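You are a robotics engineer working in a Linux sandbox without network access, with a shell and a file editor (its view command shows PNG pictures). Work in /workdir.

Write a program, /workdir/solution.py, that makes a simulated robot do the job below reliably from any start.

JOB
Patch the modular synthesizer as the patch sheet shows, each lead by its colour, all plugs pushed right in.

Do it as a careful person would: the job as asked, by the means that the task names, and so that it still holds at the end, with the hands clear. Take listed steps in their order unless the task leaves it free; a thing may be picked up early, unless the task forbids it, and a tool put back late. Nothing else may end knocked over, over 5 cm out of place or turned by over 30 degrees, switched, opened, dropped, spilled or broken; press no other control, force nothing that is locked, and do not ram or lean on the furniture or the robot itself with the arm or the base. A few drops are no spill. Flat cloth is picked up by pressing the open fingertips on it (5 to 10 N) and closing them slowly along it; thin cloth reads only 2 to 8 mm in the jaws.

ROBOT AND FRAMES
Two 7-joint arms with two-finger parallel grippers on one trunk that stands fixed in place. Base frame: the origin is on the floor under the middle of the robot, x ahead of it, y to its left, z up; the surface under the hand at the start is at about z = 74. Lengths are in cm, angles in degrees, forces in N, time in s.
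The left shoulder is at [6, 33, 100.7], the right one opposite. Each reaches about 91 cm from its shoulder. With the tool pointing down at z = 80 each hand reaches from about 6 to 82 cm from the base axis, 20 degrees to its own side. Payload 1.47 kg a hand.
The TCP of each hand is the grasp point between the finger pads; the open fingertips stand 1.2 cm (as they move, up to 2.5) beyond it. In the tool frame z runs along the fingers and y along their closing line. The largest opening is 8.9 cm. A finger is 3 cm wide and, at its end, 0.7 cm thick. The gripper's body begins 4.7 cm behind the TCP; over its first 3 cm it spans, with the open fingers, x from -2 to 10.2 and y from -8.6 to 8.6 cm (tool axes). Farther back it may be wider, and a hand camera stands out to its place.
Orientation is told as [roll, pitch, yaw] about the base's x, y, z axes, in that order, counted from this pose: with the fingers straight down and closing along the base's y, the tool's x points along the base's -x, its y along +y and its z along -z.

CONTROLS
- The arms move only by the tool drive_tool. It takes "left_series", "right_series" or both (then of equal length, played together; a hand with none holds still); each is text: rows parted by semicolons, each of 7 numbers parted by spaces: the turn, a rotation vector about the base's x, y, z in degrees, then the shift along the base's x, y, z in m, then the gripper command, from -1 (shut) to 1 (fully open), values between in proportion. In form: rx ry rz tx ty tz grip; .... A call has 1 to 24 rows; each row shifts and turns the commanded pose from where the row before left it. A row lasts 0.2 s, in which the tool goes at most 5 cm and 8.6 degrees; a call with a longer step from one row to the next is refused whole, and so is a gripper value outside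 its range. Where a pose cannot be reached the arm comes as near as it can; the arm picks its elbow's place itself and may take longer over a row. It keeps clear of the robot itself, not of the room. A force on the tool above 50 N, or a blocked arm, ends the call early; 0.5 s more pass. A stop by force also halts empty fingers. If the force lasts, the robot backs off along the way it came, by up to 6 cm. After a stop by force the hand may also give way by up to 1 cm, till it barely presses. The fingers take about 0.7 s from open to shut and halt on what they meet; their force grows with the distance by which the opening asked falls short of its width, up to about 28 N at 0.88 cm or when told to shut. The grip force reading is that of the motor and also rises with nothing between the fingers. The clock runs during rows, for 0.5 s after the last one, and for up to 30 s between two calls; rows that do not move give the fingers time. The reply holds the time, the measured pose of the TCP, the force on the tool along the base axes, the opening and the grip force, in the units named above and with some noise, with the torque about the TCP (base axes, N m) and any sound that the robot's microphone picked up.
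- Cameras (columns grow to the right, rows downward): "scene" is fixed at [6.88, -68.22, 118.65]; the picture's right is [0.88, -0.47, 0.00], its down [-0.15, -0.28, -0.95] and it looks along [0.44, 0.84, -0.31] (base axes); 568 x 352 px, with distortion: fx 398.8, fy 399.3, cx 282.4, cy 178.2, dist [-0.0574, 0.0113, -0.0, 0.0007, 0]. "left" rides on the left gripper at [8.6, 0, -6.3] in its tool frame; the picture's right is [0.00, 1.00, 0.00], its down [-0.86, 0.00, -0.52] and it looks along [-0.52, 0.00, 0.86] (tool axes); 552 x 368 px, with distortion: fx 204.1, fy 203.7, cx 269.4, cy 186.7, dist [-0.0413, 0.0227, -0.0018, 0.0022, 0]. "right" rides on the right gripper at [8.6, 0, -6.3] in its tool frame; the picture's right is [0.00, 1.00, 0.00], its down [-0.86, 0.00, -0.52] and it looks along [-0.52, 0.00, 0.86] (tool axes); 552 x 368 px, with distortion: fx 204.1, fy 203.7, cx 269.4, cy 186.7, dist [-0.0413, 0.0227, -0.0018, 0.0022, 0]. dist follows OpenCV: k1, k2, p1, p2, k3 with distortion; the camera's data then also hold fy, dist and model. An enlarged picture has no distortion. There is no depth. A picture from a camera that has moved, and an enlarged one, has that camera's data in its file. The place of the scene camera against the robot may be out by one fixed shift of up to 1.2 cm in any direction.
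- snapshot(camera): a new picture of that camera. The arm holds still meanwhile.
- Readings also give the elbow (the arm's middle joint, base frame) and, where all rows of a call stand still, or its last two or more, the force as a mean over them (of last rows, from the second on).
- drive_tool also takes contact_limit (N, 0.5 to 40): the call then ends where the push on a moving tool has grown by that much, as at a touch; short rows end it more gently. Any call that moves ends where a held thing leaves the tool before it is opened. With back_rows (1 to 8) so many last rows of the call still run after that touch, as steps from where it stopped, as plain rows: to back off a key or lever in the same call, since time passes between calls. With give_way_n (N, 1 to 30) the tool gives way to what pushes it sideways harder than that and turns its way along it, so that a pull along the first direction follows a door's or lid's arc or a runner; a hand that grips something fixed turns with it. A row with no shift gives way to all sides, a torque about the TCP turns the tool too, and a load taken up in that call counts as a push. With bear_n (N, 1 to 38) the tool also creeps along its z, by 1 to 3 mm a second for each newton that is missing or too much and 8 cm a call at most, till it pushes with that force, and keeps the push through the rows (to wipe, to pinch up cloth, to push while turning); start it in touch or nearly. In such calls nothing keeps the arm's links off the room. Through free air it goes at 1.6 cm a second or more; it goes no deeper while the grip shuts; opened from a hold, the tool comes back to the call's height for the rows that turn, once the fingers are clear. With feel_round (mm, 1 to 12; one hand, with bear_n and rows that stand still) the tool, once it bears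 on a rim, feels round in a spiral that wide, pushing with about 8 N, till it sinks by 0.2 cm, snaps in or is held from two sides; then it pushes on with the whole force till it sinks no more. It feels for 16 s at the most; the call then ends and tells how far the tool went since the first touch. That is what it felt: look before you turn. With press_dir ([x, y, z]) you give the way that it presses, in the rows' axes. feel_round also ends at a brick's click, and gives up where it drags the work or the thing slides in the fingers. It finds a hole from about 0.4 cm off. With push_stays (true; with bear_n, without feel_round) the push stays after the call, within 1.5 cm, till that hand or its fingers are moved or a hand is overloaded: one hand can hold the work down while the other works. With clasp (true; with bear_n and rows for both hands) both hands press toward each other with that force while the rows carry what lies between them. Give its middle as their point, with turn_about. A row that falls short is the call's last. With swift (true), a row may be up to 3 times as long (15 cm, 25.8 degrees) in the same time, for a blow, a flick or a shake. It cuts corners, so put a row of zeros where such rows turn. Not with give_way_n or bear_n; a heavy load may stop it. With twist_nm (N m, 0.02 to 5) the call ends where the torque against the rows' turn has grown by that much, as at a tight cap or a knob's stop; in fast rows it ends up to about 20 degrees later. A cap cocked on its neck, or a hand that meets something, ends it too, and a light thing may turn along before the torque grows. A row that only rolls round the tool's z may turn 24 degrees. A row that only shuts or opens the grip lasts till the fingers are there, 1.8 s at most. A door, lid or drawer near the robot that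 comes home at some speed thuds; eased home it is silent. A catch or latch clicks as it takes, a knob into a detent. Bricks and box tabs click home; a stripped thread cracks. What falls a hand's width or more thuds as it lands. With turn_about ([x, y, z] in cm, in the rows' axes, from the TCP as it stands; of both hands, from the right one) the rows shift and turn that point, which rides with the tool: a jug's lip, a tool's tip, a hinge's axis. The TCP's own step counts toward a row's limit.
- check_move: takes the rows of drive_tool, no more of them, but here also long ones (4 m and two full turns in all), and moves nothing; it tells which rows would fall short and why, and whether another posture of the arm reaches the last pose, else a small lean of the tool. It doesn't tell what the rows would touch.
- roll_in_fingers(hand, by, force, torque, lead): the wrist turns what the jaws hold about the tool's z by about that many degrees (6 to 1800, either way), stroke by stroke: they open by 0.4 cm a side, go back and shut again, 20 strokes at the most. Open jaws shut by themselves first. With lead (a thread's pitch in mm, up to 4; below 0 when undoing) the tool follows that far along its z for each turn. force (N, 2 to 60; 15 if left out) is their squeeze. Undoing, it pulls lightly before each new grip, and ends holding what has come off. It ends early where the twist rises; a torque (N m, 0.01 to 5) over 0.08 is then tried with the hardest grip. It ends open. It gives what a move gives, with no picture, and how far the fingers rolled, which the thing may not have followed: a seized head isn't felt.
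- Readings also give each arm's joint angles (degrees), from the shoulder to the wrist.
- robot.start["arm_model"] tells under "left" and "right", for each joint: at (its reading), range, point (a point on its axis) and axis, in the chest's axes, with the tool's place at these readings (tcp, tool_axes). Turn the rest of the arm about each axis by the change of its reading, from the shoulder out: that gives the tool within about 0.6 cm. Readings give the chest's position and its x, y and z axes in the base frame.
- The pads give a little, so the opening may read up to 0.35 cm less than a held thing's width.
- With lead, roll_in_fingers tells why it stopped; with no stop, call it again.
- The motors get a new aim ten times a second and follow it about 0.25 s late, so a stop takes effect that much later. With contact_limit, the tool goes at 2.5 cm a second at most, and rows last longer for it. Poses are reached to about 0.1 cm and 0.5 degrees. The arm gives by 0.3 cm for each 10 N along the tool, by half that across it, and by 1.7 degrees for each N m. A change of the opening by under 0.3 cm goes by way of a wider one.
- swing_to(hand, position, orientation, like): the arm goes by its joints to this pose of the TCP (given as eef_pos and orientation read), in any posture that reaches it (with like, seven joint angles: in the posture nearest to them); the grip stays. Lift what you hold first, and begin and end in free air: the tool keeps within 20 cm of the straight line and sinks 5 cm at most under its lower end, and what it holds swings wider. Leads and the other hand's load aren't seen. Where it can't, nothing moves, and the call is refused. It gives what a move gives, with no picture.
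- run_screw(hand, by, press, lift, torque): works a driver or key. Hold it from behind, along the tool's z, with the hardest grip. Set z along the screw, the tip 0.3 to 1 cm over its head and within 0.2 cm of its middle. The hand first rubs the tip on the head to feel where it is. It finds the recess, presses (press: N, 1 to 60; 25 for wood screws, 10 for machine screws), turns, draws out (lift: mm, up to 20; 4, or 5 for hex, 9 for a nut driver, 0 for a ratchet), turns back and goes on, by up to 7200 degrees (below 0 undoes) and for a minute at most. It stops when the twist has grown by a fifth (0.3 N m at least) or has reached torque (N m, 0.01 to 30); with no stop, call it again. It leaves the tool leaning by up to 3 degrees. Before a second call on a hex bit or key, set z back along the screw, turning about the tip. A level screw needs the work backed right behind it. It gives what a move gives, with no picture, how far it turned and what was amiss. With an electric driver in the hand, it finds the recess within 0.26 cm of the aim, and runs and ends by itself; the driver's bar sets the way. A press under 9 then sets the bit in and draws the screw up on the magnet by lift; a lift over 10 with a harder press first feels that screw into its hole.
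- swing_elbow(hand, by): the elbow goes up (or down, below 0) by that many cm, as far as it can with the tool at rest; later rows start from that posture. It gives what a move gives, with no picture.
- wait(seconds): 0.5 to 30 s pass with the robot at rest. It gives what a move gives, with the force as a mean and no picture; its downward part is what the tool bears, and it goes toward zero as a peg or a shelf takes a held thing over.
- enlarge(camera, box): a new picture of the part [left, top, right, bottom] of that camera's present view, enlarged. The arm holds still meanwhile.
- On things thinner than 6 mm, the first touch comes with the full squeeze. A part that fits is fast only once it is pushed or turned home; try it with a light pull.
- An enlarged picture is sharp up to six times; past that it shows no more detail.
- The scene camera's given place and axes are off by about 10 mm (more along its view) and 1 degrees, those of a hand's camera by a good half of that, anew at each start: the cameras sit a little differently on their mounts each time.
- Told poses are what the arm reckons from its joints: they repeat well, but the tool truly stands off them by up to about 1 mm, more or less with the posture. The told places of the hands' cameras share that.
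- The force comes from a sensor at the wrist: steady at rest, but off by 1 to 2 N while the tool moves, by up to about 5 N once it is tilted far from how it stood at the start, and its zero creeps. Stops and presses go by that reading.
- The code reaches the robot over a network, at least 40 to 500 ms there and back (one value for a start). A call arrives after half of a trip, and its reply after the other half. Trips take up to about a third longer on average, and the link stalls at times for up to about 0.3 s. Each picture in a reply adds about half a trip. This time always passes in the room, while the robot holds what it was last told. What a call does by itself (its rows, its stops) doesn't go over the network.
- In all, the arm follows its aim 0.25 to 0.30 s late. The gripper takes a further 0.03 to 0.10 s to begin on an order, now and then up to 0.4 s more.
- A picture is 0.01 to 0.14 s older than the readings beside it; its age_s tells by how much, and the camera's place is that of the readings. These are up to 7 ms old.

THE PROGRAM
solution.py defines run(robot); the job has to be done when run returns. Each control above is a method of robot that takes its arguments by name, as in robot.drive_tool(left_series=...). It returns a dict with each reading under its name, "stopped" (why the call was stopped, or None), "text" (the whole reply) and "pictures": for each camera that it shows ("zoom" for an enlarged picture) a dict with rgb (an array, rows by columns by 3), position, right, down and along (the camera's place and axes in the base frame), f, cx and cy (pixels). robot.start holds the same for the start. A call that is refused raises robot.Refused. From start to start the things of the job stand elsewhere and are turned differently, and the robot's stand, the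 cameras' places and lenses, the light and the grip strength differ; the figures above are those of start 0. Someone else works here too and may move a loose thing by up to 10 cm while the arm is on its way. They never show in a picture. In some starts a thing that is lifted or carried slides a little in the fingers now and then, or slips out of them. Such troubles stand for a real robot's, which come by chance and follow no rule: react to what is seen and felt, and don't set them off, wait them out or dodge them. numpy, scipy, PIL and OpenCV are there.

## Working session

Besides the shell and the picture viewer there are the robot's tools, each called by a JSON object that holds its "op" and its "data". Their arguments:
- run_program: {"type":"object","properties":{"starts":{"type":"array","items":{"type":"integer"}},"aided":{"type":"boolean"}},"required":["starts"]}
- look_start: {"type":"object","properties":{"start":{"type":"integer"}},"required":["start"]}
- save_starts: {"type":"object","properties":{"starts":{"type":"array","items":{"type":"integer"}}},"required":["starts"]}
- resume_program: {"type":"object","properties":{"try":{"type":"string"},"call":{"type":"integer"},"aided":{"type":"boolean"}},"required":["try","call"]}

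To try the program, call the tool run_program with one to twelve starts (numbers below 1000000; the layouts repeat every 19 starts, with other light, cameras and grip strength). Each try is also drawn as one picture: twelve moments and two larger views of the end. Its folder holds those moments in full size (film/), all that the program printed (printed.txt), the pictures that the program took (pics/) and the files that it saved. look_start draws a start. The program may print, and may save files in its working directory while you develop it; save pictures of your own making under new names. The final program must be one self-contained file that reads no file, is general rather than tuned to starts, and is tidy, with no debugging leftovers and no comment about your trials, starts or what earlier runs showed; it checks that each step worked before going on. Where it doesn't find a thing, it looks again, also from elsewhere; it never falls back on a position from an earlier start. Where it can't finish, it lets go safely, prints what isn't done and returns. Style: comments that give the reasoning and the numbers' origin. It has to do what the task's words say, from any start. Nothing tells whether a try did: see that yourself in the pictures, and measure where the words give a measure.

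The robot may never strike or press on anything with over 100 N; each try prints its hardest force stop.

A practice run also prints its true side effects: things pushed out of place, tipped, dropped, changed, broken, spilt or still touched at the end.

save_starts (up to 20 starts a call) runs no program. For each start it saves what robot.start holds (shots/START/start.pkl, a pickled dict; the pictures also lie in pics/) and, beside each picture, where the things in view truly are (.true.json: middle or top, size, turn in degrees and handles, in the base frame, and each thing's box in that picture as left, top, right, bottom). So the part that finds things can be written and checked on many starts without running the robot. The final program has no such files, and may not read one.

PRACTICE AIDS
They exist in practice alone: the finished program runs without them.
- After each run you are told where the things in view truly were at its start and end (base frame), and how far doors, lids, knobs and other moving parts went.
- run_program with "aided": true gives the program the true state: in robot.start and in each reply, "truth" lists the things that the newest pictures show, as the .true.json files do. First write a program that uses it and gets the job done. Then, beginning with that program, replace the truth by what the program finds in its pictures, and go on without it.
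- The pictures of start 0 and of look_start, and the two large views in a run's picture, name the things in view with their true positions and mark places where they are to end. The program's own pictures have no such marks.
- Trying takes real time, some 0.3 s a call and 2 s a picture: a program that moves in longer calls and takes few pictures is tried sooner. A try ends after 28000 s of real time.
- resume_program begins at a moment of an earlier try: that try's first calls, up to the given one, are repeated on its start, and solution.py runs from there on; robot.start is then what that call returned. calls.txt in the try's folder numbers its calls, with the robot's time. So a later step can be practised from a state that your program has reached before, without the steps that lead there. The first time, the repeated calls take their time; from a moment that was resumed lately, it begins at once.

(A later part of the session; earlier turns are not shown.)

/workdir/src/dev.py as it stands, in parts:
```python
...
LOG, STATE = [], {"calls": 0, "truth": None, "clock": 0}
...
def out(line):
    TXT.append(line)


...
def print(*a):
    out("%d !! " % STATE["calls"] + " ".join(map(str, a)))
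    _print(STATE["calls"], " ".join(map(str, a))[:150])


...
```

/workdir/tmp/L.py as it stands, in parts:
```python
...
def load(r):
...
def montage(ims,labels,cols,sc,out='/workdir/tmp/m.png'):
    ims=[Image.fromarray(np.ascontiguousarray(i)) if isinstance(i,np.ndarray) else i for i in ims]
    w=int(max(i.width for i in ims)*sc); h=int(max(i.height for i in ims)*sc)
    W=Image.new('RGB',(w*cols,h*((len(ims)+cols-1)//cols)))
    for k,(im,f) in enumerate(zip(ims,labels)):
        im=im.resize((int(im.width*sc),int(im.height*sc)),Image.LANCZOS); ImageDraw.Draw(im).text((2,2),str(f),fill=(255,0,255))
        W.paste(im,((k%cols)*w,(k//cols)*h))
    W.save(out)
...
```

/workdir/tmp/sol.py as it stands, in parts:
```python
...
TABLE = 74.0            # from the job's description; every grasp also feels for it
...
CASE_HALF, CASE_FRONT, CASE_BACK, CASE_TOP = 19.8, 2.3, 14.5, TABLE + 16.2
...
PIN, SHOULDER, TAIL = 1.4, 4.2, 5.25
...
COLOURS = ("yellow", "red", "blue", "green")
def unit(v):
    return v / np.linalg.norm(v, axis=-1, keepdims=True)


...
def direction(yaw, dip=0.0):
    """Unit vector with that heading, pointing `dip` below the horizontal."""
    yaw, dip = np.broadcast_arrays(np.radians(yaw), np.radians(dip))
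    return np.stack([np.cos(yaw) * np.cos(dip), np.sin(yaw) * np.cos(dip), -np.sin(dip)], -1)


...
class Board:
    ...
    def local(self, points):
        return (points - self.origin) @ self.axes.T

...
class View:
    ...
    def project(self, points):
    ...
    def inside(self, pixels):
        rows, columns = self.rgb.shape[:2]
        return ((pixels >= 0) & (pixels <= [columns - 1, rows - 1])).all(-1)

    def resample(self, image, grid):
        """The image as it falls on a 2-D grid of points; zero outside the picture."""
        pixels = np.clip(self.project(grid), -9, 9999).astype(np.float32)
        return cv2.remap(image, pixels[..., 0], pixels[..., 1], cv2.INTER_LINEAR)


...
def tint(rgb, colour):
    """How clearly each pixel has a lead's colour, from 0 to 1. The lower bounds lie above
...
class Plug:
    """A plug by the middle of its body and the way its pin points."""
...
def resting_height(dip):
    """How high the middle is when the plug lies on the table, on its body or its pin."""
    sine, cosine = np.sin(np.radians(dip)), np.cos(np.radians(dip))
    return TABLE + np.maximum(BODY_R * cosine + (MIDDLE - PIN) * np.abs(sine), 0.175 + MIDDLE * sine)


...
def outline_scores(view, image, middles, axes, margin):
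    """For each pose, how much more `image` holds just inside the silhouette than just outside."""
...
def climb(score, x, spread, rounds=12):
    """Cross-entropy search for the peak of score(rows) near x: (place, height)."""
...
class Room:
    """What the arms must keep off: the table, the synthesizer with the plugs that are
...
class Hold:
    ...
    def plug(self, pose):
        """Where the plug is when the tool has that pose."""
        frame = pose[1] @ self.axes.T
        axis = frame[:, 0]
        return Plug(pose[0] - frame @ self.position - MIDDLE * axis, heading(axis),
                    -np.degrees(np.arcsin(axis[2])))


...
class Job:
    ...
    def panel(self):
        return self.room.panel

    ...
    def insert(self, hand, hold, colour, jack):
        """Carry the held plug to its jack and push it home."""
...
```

```bash
cd /workdir; echo ------; cat src/dev.py; cat build.py; cat tmp/L.py tmp/mkres.py tmp/b1.py tmp/lg.sh; ls runs | tail -30; nproc; free -g
```

```text
------


# ---- development only
import pickle, traceback
LOG, STATE = [], {"calls": 0, "truth": None, "clock": 0}
np.set_printoptions(precision=2, suppress=True, linewidth=200)


class Spy:
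    def __init__(self, robot):
        self.robot, self.start, self.Refused = robot, robot.start, robot.Refused

    def __getattr__(self, name):
        def call(**kw):
            STATE["calls"] += 1
            reply = getattr(self.robot, name)(**kw)
            STATE["clock"] = reply.get("clock", STATE["clock"])
            for k, p in (reply.get("pictures") or {}).items():
                p["file"] = "%03d_%s" % (STATE["calls"], k)
                p["truth"] = [t for t in reply.get("truth") or [] if "plug" in t["name"] or "knob" in t["name"]]
            heard = [l for l in reply.get("text", "").split("\n") if l.startswith("heard")]
            if heard:
                out("      %d %s" % (STATE["calls"], heard))
            return reply
        return call


TXT = []


def out(line):
    TXT.append(line)


def plain(v):
    if isinstance(v, View):
        return {"view": {k: x for k, x in v.picture.items() if k != "rgb"}, "eye": v.eye, "axes": v.axes}
    if isinstance(v, Plug):
        return {"plug": (v.middle, v.yaw, v.dip, v.score)}
    if isinstance(v, Board):
        return {"board": dict(v.__dict__)}
    if isinstance(v, list):
        return [plain(x) for x in v]
    return v


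def brief(v):
    if isinstance(v, View):
        return v.picture.get("file", "?")
    if isinstance(v, Plug):
        return "(%.2f %.2f %.2f y%.1f d%.1f s%.2f)" % (*v.middle, v.yaw, v.dip, v.score)
    if isinstance(v, Board):
        return "B"
    if isinstance(v, list):
        return "[" + " ".join(brief(x) for x in v) + "]"
    if isinstance(v, float):
        return "%.2f" % v
    return str(v).replace("\n", "")


def note(tag, **kw):
    LOG.append((tag, STATE["calls"], {k: plain(v) for k, v in kw.items()}))
    line = "%d t%.0f %s " % (STATE["calls"], STATE["clock"], tag) + " ".join("%s=%s" % (k, brief(v)) for k, v in kw.items() if k not in ("pose", "panel", "poses", "leads", "line", "others"))
    view = kw.get("view") or (kw.get("views") or [None])[-1]
    if view is not None and "colour" in kw and view.picture.get("truth"):
        line += " TRUE " + " ".join("%s y%.0f d%.0f" % (np.array(t["centre"]) - 0.2 * direction(t.get("yaw", 0) + 90), wrapped(t.get("yaw", 0) + 90), 90 - t.get("tilt", 90)) for t in view.picture["truth"] if t["name"].startswith(kw["colour"]))
    out(line)


_print, _run = print, run


def print(*a):
    out("%d !! " % STATE["calls"] + " ".join(map(str, a)))
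    _print(STATE["calls"], " ".join(map(str, a))[:150])


def run(robot):
    try:
        pickle.dump(dict(robot.start), open("start.pkl", "wb"))
        _run(Spy(robot))
    except Exception:
        out(traceback.format_exc())
        _print(traceback.format_exc()[-700:])
    finally:
        pickle.dump(LOG, open("log.pkl", "wb"))
        open("log.txt", "w").write("\n".join(TXT) + "\n")
import sys,glob,re
mode=sys.argv[1]
txt=''.join(open(f).read() for f in sorted(glob.glob('src/p[0-9]*.py')))
if mode=='final':
    txt=''.join(l for l in txt.splitlines(True) if '#DBG' not in l)
    open('solution.py','w').write(txt)
else:
    open('tmp/sol.py','w').write(txt)
    if mode=='dev': open('solution.py','w').write(txt+open('src/dev.py').read()+(open(sys.argv[2]).read() if len(sys.argv)>2 else ''))
import sys,glob,pickle,os; sys.path.insert(0,'/workdir/tmp')
from sol import *
from PIL import Image, ImageDraw
np.set_printoptions(precision=2,suppress=True,linewidth=170)
def rundir(r):
    r,_,k=str(r).partition('.')
    return sorted(glob.glob(f'/workdir/runs/{int(r):03d}_start'+(k or '*')))[0]
def files(r):
    d=rundir(r); calls=[int(l.split()[0]) for l in open(d+'/calls.txt') if l.split()[-1] in('enlarge','snapshot')]
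    fs=[f for f in sorted(glob.glob(d+'/pics/*.png'),key=lambda f:int(os.path.basename(f).split('_')[0])) if '/000_' not in f]
    return dict(zip(calls,fs))
def load(r):
    F=files(r); L=pickle.load(open(rundir(r)+'/log.pkl','rb'))
    def back(v):
        if isinstance(v,list): return [back(x) for x in v]
        if isinstance(v,dict) and 'view' in v:
            p=dict(v['view']); p['rgb']=np.array(Image.open(F[int(p['file'].split('_')[0])]).convert('RGB')); w=View(p); w.eye,w.axes=v['eye'],v['axes']; return w
        if isinstance(v,dict) and 'plug' in v: return Plug(*v['plug'])
        if isinstance(v,dict) and 'board' in v:
            b=Board([0,0,0],0,0); b.__dict__.update(v['board']); return b
        return v
    return [(t,c,{k:back(v) for k,v in kw.items()}) for t,c,kw in L]
def montage(ims,labels,cols,sc,out='/workdir/tmp/m.png'):
    ims=[Image.fromarray(np.ascontiguousarray(i)) if isinstance(i,np.ndarray) else i for i in ims]
    w=int(max(i.width for i in ims)*sc); h=int(max(i.height for i in ims)*sc)
    W=Image.new('RGB',(w*cols,h*((len(ims)+cols-1)//cols)))
    for k,(im,f) in enumerate(zip(ims,labels)):
        im=im.resize((int(im.width*sc),int(im.height*sc)),Image.LANCZOS); ImageDraw.Draw(im).text((2,2),str(f),fill=(255,0,255))
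        W.paste(im,((k%cols)*w,(k//cols)*h))
    W.save(out)
if __name__=='__main__':   # L.py cols scale run:call,call ...
    if os.path.exists('/workdir/tmp/m.png'): os.remove('/workdir/tmp/m.png')
    ims=[];lab=[]
    for a in sys.argv[3:]:
        r,cs=a.split(':'); F=files(r)
        for c in cs.split(','): ims.append(Image.open(F[int(c)]).convert('RGB')); lab.append(f'{r}:{c}')
    montage(ims,lab,int(sys.argv[1]),float(sys.argv[2]))
# mkres.py run.start call body.py : dev build whose _run rebuilds the Job as it was at that call, then runs body(job)
import sys,base64,subprocess; sys.path.insert(0,'/workdir/tmp')
from L import *
r,call=sys.argv[1],int(sys.argv[2]); k=int(rundir(r).split('start')[-1])
if k<19: d=pickle.load(open(f'/workdir/shots/{k}/start.pkl','rb'))
else: d=pickle.load(open(rundir(r)+'/start.pkl','rb'))
d={a:b for a,b in d.items() if a!='truth'}
for p in d['pictures'].values(): p['rgb']=p['rgb'].shape; p.pop('truth',None)
S=dict(mount={},seated={},last={},active=None)
for t,c,kw in pickle.load(open(rundir(r)+'/log.pkl','rb')):
    if t=='survey' and c>call and 'next' not in S: S['next']=1; S['seated']=kw['seated']; S['last'][kw['colour']]=np.mean([p['plug'][0] for p in kw['plugs']],0) if kw['plugs'] else None
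    if t=='calibrated':
        S['mount'][kw['side']]=kw['mount']
        if c<=call or 'panel' not in S: S['panel']=(kw['origin'],kw['yaw']); S['wall']=kw['wall']
    if c<=call and t=='panel moved': S['panel']=(np.r_[kw['origin'][:2],JACK_Z],kw['yaw'])
    if c<=call and t=='travel': S['active']=kw['side']
blob=base64.b64encode(pickle.dumps((d,S))).decode()
open('/workdir/tmp/x_res.py','w').write(f'''
import base64
def _run(robot):
    d,S=pickle.loads(base64.b64decode("{blob}"))
    for p in d['pictures'].values(): p['rgb']=np.zeros(p['rgb'],np.uint8)
    now=robot.start; robot.start=d
    J=Job(robot); J.readings.update(now); J.room=Room(Board(*S['panel'],TILT),S['wall']); J.room.seated=dict(S['seated'])
    J.patch={{'yellow':[1,5],'red':[3,4],'blue':[6,9],'green':[8,10]}}; J.last_seen={{c:v for c,v in S['last'].items() if v is not None}}
    for h in J.hands:
        h.grip=-1.0 if h.reading('opening')<1.4 else 2*READY_OPENING/FULL_OPENING-1
        if h.side in S['mount']: h.mount,h.calibrated=S['mount'][h.side],True
        if h.side==S['active']: J.active=h
    body(J)
'''+open(sys.argv[3]).read())
subprocess.run('cd /workdir && python3 build.py dev tmp/x_res.py',shell=True); print(S['seated'],S['last'],S['active'])
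def body(J):
    colour,point=list(J.last_seen.items())[0]
    hand=J.view_from_above(point); p,a=hand.pose; back=a[:,0]; views=[]; poses=[]
    for b,s in ((-4,0),(6,10),(6,-10)):
        hand.move((p+b*back+s*a[:,1],a)); views.append(hand.look()); poses.append(hand.pose)
    note("stereo",views=views,poses=poses,colour=colour,point=point,panel=J.panel,seated=dict(J.seated))
#!/bin/bash
# lg.sh run_start from to
awk -v a=${2:-0} -v b=${3:-99999} '$1+0>=a && $1+0<=b' /workdir/runs/$1/log.txt | grep -v -E "${4:- travel | swung |stand-off|heard: snap}" | sed -E 's/ (views?|colour|seated|q|rough|expected)=(\[[^]]*\]|\{[^}]*\}|\([^)]*\)|[a-z0-9_]*)//g; s/ +/ /g; s/trace=([^ ]+ )*(([^ ]+ ){5})snapped/trace=..\2snapped/' | cut -c1-${W:-230}
002_start0
003_start0
004_start0
005_start0
006_start0
007_start0
008_start6
009_start0
010_start0
010_start2
010_start6
011_start2
012_start2
013_start0
014_start1
014_start11
014_start2
014_start6
015_start11
016_start1
017_start6
2
               total        used        free      shared  buff/cache   available
Mem:               3           0           3           0           0           3
Swap:              0           0           0
```

```bash
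cd /workdir; python3 build.py dev; cat > tmp/s1.py <<'E'
import sys; sys.path.insert(0,'/workdir/tmp')
from L import *
ims=[];lab=[]
for r in (15,16,17):
    L=load(r)
    for t,c,kw in L:
        if t=='stereo':
            print(r,kw['colour'],kw['point'],kw['seated'])
            for v in kw['views']:
                ims.append(v.rgb); lab.append(r)
                print(v.eye, [(t['name'],np.round(t['centre'],1).tolist(),round(t.get('yaw',0)+90),round(90-t.get('tilt',90))) for t in v.picture.get('truth',[]) if 'plug' in t['name'] and kw['colour'] in t['name']])
montage(ims,lab,3,1.0)
E
python3 tmp/s1.py
```

```text
Traceback (most recent call last):
  File "/workdir/tmp/s1.py", line 5, in <module>
    L=load(r)
  File "/workdir/tmp/L.py", line 22, in load
    return [(t,c,{k:back(v) for k,v in kw.items()}) for t,c,kw in L]
                    ~~~~^^^
  File "/workdir/tmp/L.py", line 15, in back
    if isinstance(v,list): return [back(x) for x in v]
                                   ~~~~^^^
  File "/workdir/tmp/L.py", line 17, in back
    p=dict(v['view']); p['rgb']=np.array(Image.open(F[int(p['file'].split('_')[0])]).convert('RGB')); w=View(p); w.eye,w.axes=v['eye'],v['axes']; return w
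                                                    ~^^^^^^^^^^^^^^^^^^^^^^^^^^^^^^
KeyError: 5
```

View /workdir/tmp/m.png

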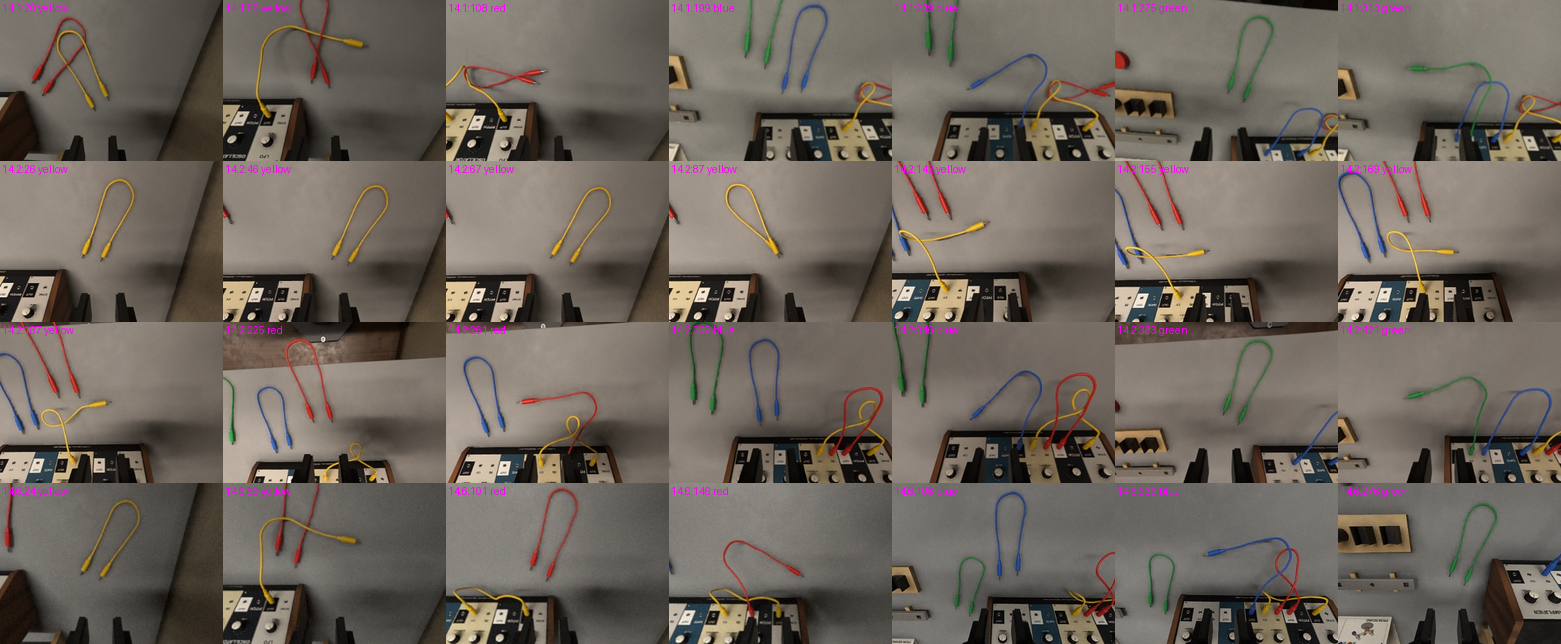

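```bash
cd /workdir; ls runs/015_start11 runs/015_start11/pics; tail -12 runs/015_start11/calls.txt; head -3 runs/015_start11/calls.txt; cat runs/015_start11/log.txt
```

```text
runs/015_start11:
calls.txt
film
film.png
log.pkl
log.txt
pics
printed.txt
solution.py
start.pkl

runs/015_start11/pics:
190_left.json
190_left.png
192_left.json
192_left.png
194_left.json
194_left.png
151 225.1 s drive_tool
152 226.8 s drive_tool
153 228.9 s swing_to
154 231.7 s swing_to
155 235.2 s drive_tool
156 236.9 s drive_tool
157 238.2 s drive_tool
158 238.6 s snapshot
159 240.5 s drive_tool
160 240.9 s snapshot
161 243.2 s drive_tool
162 243.6 s snapshot
1 0.2 s snapshot
2 0.7 s snapshot
3 3.9 s enlarge
0 t0 travel side=left margin=3.00 direct=3.00 joints=[   8.7    6.9   23.5  109.5   -2.8   64.4 -155.3]
7 t243 stereo views=[003_left 005_left 007_left] colour=red point=[51.75  1.32 74.53] seated={1: 'yellow', 5: 'yellow', 3: 'red'} TRUE [58.81  7.04 80.6 ] y-13 d23 [51.98  1.26 74.7 ] y-53 d6
```

```bash
cd /workdir; python3 - <<'E'
s=open('tmp/L.py').read()
s=s.replace("""    return dict(zip(calls,fs))
""","""    if len(fs)<len(calls):      # resumed: the program counts its calls from the moment of resuming
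        last=int(open(d+'/calls.txt').readlines()[-1].split()[0]); off={'015':155,'016':107,'017':182}.get(os.path.basename(d)[:3])
        if off is None: off=last-int([l for l in open(d+'/log.txt') if l.startswith('total calls')][0].split()[-1])
        calls=[c-off for c in calls[len(calls)-len(fs):]]
    return dict(zip(calls,fs))
""")
open('tmp/L.py','w').write(s)
s=open('src/dev.py').read()
s=s.replace("""        pickle.dump(LOG, open("log.pkl", "wb"))
""","""        out("total calls %d" % STATE["calls"])
        pickle.dump(LOG, open("log.pkl", "wb"))
""")
open('src/dev.py','w').write(s)
E
python3 tmp/s1.py
```

```text
15 red [51.75  1.32 74.53] {1: 'yellow', 5: 'yellow', 3: 'red'}
[ 46.67   2.26 103.41] [('red mini plug', [59.0, 7.0, 80.6], -13, 23), ('red mini plug', [52.1, 1.1, 74.7], -53, 6)]
[ 38.21  13.62 103.54] [('red mini plug', [59.0, 7.0, 80.6], -13, 23), ('red mini plug', [52.1, 1.1, 74.7], -53, 6)]
[ 35.27  -6.19 103.54] [('red mini plug', [59.0, 7.0, 80.6], -13, 23), ('red mini plug', [52.1, 1.1, 74.7], -53, 6)]
16 red [41.25 18.68 74.53] {1: 'yellow', 5: 'yellow'}
[ 35.7   19.22 103.  ] [('red mini plug', [40.4, 19.8, 74.6], -78, 2), ('red mini plug', [42.3, 18.2, 74.5], 257, 0)]
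[ 24.92  28.28 103.09] [('red mini plug', [40.4, 19.8, 74.6], -78, 2), ('red mini plug', [42.3, 18.2, 74.5], 257, 0)]
[ 26.57   8.49 103.18] [('red mini plug', [40.4, 19.8, 74.6], -78, 2), ('red mini plug', [42.3, 18.2, 74.5], 257, 0)]
17 red [49.15  2.72 74.53] {1: 'yellow', 5: 'yellow', 3: 'red'}
[ 43.96   3.45 103.27] [('red mini plug', [48.0, 2.2, 76.4], -67, 70), ('red mini plug', [52.7, 5.5, 80.6], -6, 24)]
[ 34.01  13.54 103.31] [('red mini plug', [48.0, 2.2, 76.4], -67, 70), ('red mini plug', [52.7, 5.5, 80.6], -6, 24)]
[ 33.8   -6.42 103.22] [('red mini plug', [48.0, 2.2, 76.4], -67, 70), ('red mini plug', [52.7, 5.5, 80.6], -6, 24)]
```

View /workdir/tmp/m.png

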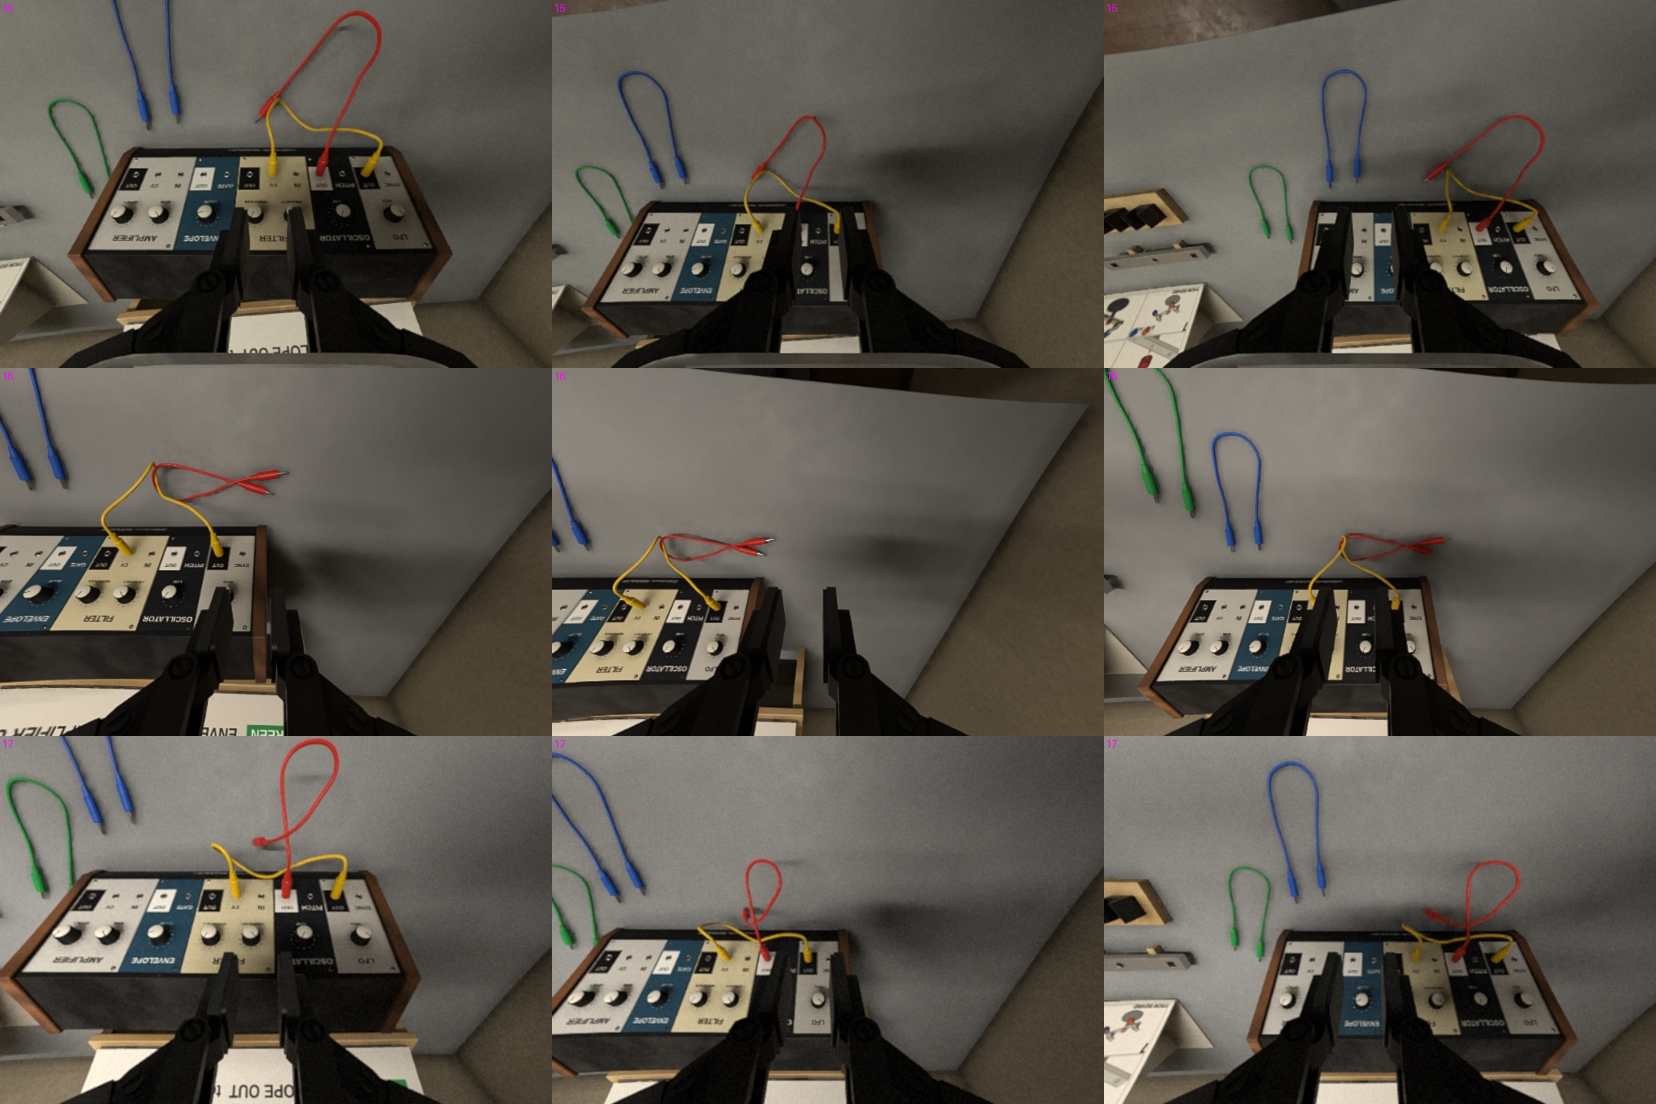

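```bash
cd /workdir
cp -r src src_v2
cat > tmp/leads.py <<'E'
import sys; sys.path.insert(0,'/workdir/tmp')
from L import *
import time
def faces(self, points):
    s, _, n = np.moveaxis(self.panel.local(points), -1, 0)
    return np.stack([s - CASE_HALF, -s - CASE_HALF, n - 0.3, self.panel.out(points) - CASE_FRONT, points[..., 2] - CASE_TOP], -1)
def shows(self, view, points):
    here, there = faces(self, points), faces(self, view.eye)
    crossing = here / (here - there + 1e-9)
    enters = np.where(here > 0, np.where(there > 0, 2, crossing), 0).max(-1)
    leaves = np.where(there > 0, crossing, 1).min(-1)
    x, y, depth = np.moveaxis((points - view.eye) @ view.axes.T, -1, 0)
    fingers = (y > 0.08 * depth) & (np.abs(x) < np.maximum(0.25 * depth, 1.25 * y))
    return view.inside(view.project(points)) & ~fingers & (enters >= leaves)
Room.shows=shows
class Leads:
    def __init__(self, views, centre, room, thr=0.3):
        span = np.arange(-17, 17, 0.3)
        grid = np.stack(np.meshgrid(centre[0] + span, centre[1] + span, TABLE + np.arange(0.2, 11, 0.3)), -1)
        self.views, self.room, self.grid = views, room, grid.reshape(len(span) ** 2, -1, 3)
        self.shown = np.array([room.shows(view, self.grid) for view in views])
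        self.tints = [np.dstack([tint(view.rgb, colour) for colour in COLOURS]) for view in views]
        agreed = self.agreed([cv2.GaussianBlur(t,(0,0),0.7) for t in self.tints])
        self.points = {colour: self.grid[agreed[..., k] > thr] for k, colour in enumerate(COLOURS)}
    def agreed(self, images):
        values = [np.where(shown[..., None], np.atleast_3d(view.resample(image, self.grid)), 1)
                  for view, image, shown in zip(self.views, images, self.shown)]
        return np.min(values, 0) * (self.shown.sum(0) >= 2)[..., None]
def data(r):
    kw=[kw for t,c,kw in load(r) if t=='stereo'][0]
    room=Room(kw['panel'],60); room.seated=kw['seated']; return kw,room
def draw(Ld,c,extra=()):
    S=12; im=np.full((34*S+12*S,34*S,3),60,np.uint8)
    col={'yellow':(255,220,0),'red':(255,40,40),'blue':(60,100,255),'green':(40,220,60)}
    P=[(p,col[k]) for k in COLOURS for p in Ld.points[k]]
    for p,k in sorted(P,key=lambda a:a[0][2]):
        f=0.45+0.55*(p[2]-TABLE)/9; k2=tuple(int(min(255,v*f)) for v in k)
        cv2.circle(im,(int((17-(p[1]-c[1]))*S),int((17-(p[0]-c[0]))*S)),1,k2,-1)
        cv2.circle(im,(int((17-(p[1]-c[1]))*S),int(46*S-(p[2]-TABLE)*S)),1,k,-1)
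    for p in extra:
        cv2.circle(im,(int((17-(p[1]-c[1]))*S),int((17-(p[0]-c[0]))*S)),2,(255,255,255),-1)
        cv2.circle(im,(int((17-(p[1]-c[1]))*S),int(46*S-(p[2]-TABLE)*S)),2,(255,255,255),-1)
    return im
if __name__=='__main__':
    ims=[]
    for r in (15,16,17):
        kw,room=data(r); t=time.time(); Ld=Leads(kw['views'],kw['point'],room); print(time.time()-t,{k:len(v) for k,v in Ld.points.items()})
        ims.append(draw(Ld,kw['point']))
    montage(ims,[15,16,17],3,1.0)
E
python3 tmp/leads.py
```

```text
0.5716099739074707 {'yellow': 1188, 'red': 976, 'blue': 651, 'green': 24}
0.4426858425140381 {'yellow': 1179, 'red': 991, 'blue': 0, 'green': 0}
0.44422292709350586 {'yellow': 1112, 'red': 671, 'blue': 284, 'green': 0}
```

View /workdir/tmp/m.png

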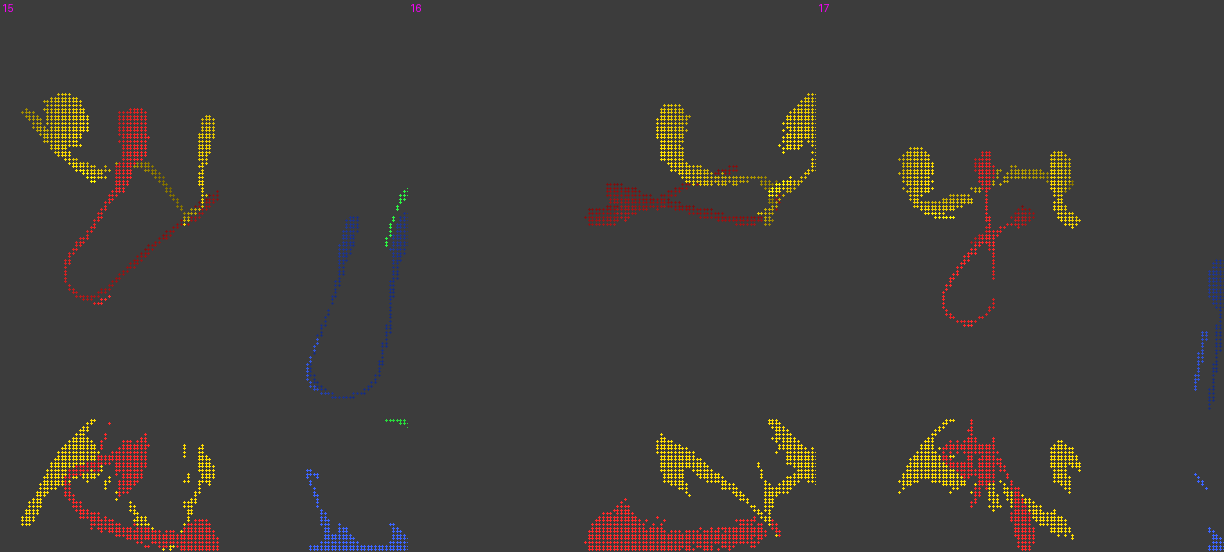

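```bash
cd /workdir; cat > tmp/leads2.py <<'E'
from leads import *
def plugs(self, colour):
    k = COLOURS.index(colour); panel=self.room.panel
    images = [np.ascontiguousarray(t[..., k]) for t in self.tints]
    thick = self.agreed([cv2.GaussianBlur(image, (0, 0), 2.4) for image in images])[..., 0]
    points, thick = self.grid[thick > 0.4], thick[thick > 0.4]
    s, u, n = panel.local(points).T
    thick[(np.abs(s) < CASE_HALF) & (n < 5) & (u > -2)] = 0
    found = []
    for _ in range(8):
        if thick.max(initial=0) == 0: break
        peak = points[thick.argmax()]; tm=thick.max()
        thick[np.linalg.norm((points - peak) * [1, 1, 0.6], axis=1) < 1.3] = 0
        shown = [(view, image) for view, image in zip(self.views, images) if self.room.shows(view, peak)]
        def score(rows, margin=0.25):
            over = rows[:, 2] - resting_height(rows[:, 4])
            seen = [outline_scores(view, image, rows[:, :3], direction(rows[:, 3], rows[:, 4]), margin) for view, image in shown]
            return np.mean(seen, 0) - 0.5 * np.maximum(-over - 0.15, 0)
        tries = np.array([[*(peak + d * direction(yaw, dip)), yaw, dip] for dip in (-20, 0, 20, 45, 70)
                          for yaw in range(0, 360, 12) for d in np.arange(-1.2, 1.3, 0.4)])
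        tries[:, 2] = np.maximum(tries[:, 2], resting_height(tries[:, 4]))
        row, height = climb(score, tries[score(tries).argmax()], [0.3, 0.3, 0.4, 6, 8], 8)
        found.append(Plug(row[:3], row[3], row[4], height)); print('   peak',peak,'%.2f'%tm,row,'%.2f'%height)
    return found
def trace(self,colour,plug):
    points, line, way = self.points[colour], [plug.tip - d * plug.axis for d in (1.5, 2.8, 4.0, TAIL)], -plug.axis
    for _ in range(8):
        offsets = points - line[-1]
        distances = np.linalg.norm(offsets, axis=1)
        ahead = (distances > 1.0) & (distances < 2.2) & (offsets @ way > 0.75 * distances)
        if ahead.sum() < 3: break
        way = unit(offsets[ahead].mean(0)); line.append(line[-1] + 1.2 * way)
    return np.array(line)
if __name__=='__main__':
    ims=[]
    for r in (15,16,17):
        kw,room=data(r); t=time.time(); Ld=Leads(kw['views'],kw['point'],room); print(r); P=plugs(Ld,'red'); print(time.time()-t)
        P=sorted(P,key=lambda p:-p.score)
        ims.append(draw(Ld,kw['point'],np.concatenate([trace(Ld,'red',p) for p in P[:2 if r==16 else 1]])))
    montage(ims,[15,16,17],3,1.0)
E
cd tmp; python3 leads2.py
```

```text
15
   peak [50.95  2.02 74.8 ] 0.67 [ 51.75   1.35  74.7  310.98   8.68] 0.81
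   peak [51.85  1.12 74.2 ] 0.58 [ 51.75   1.35  74.71 311.02   8.45] 0.81
   peak [55.45  7.42 82.3 ] 0.57 [ 57.48   7.17  81.25 170.79 -22.85] 0.82
   peak [53.95  7.72 82.9 ] 0.45 [ 53.68   7.83  82.41 321.28 -14.69] 0.48
   peak [54.55  8.32 81.1 ] 0.44 [ 54.77   8.14  81.67 169.01 -17.16] 0.55
   peak [50.05  2.92 75.7 ] 0.42 [ 51.07   2.02  75.05 131.71 -21.16] 0.61
0.8870861530303955
16
   peak [41.95 16.98 74.2 ] 0.88 [42.12 17.81 74.6  76.73  1.39] 0.77
   peak [40.45 18.78 74.8 ] 0.83 [ 40.24  19.42  74.87 107.94  -8.39] 0.78
   peak [41.95 18.18 75.1 ] 0.77 [42.12 17.82 74.6  76.66  1.64] 0.77
   peak [39.85 19.98 75.4 ] 0.76 [ 40.3   19.41  74.73 100.89  10.27] 0.78
   peak [41.05 16.68 75.7 ] 0.75 [ 41.16  17.19  74.74 297.12   3.51] 0.56
   peak [40.45 17.58 77.2 ] 0.68 [ 40.92  16.53  76.49 307.15  60.57] 0.40
   peak [41.65 15.48 74.5 ] 0.53 [42.1  17.82 74.62 76.94  1.28] 0.77
   peak [39.55 19.08 77.2 ] 0.49 [40.25 19.44 74.88 96.9  16.25] 0.77
1.1202900409698486
17
   peak [47.75  2.52 77.2 ] 0.68 [ 47.99   2.32  76.79 298.03  69.25] 0.84
   peak [46.55  5.22 81.7 ] 0.62 [ 47.19   4.9   80.59 323.92  55.1 ] 0.53
   peak [48.35  1.92 75.4 ] 0.58 [ 47.99   2.32  76.78 298.37  69.42] 0.84
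   peak [48.95  5.52 82.  ] 0.45 [ 47.55   5.43  82.2  183.56 -12.49] 0.54
   peak [45.65  6.12 82.9 ] 0.45 [ 44.95   6.54  82.73 318.25   0.63] 0.46
   peak [46.55  6.12 79.3 ] 0.44 [46.63  6.55 77.64 79.88 74.36] 0.42
   peak [47.45  3.12 79.3 ] 0.43 [ 47.99   2.32  76.79 298.3   69.37] 0.84
0.9460031986236572
```

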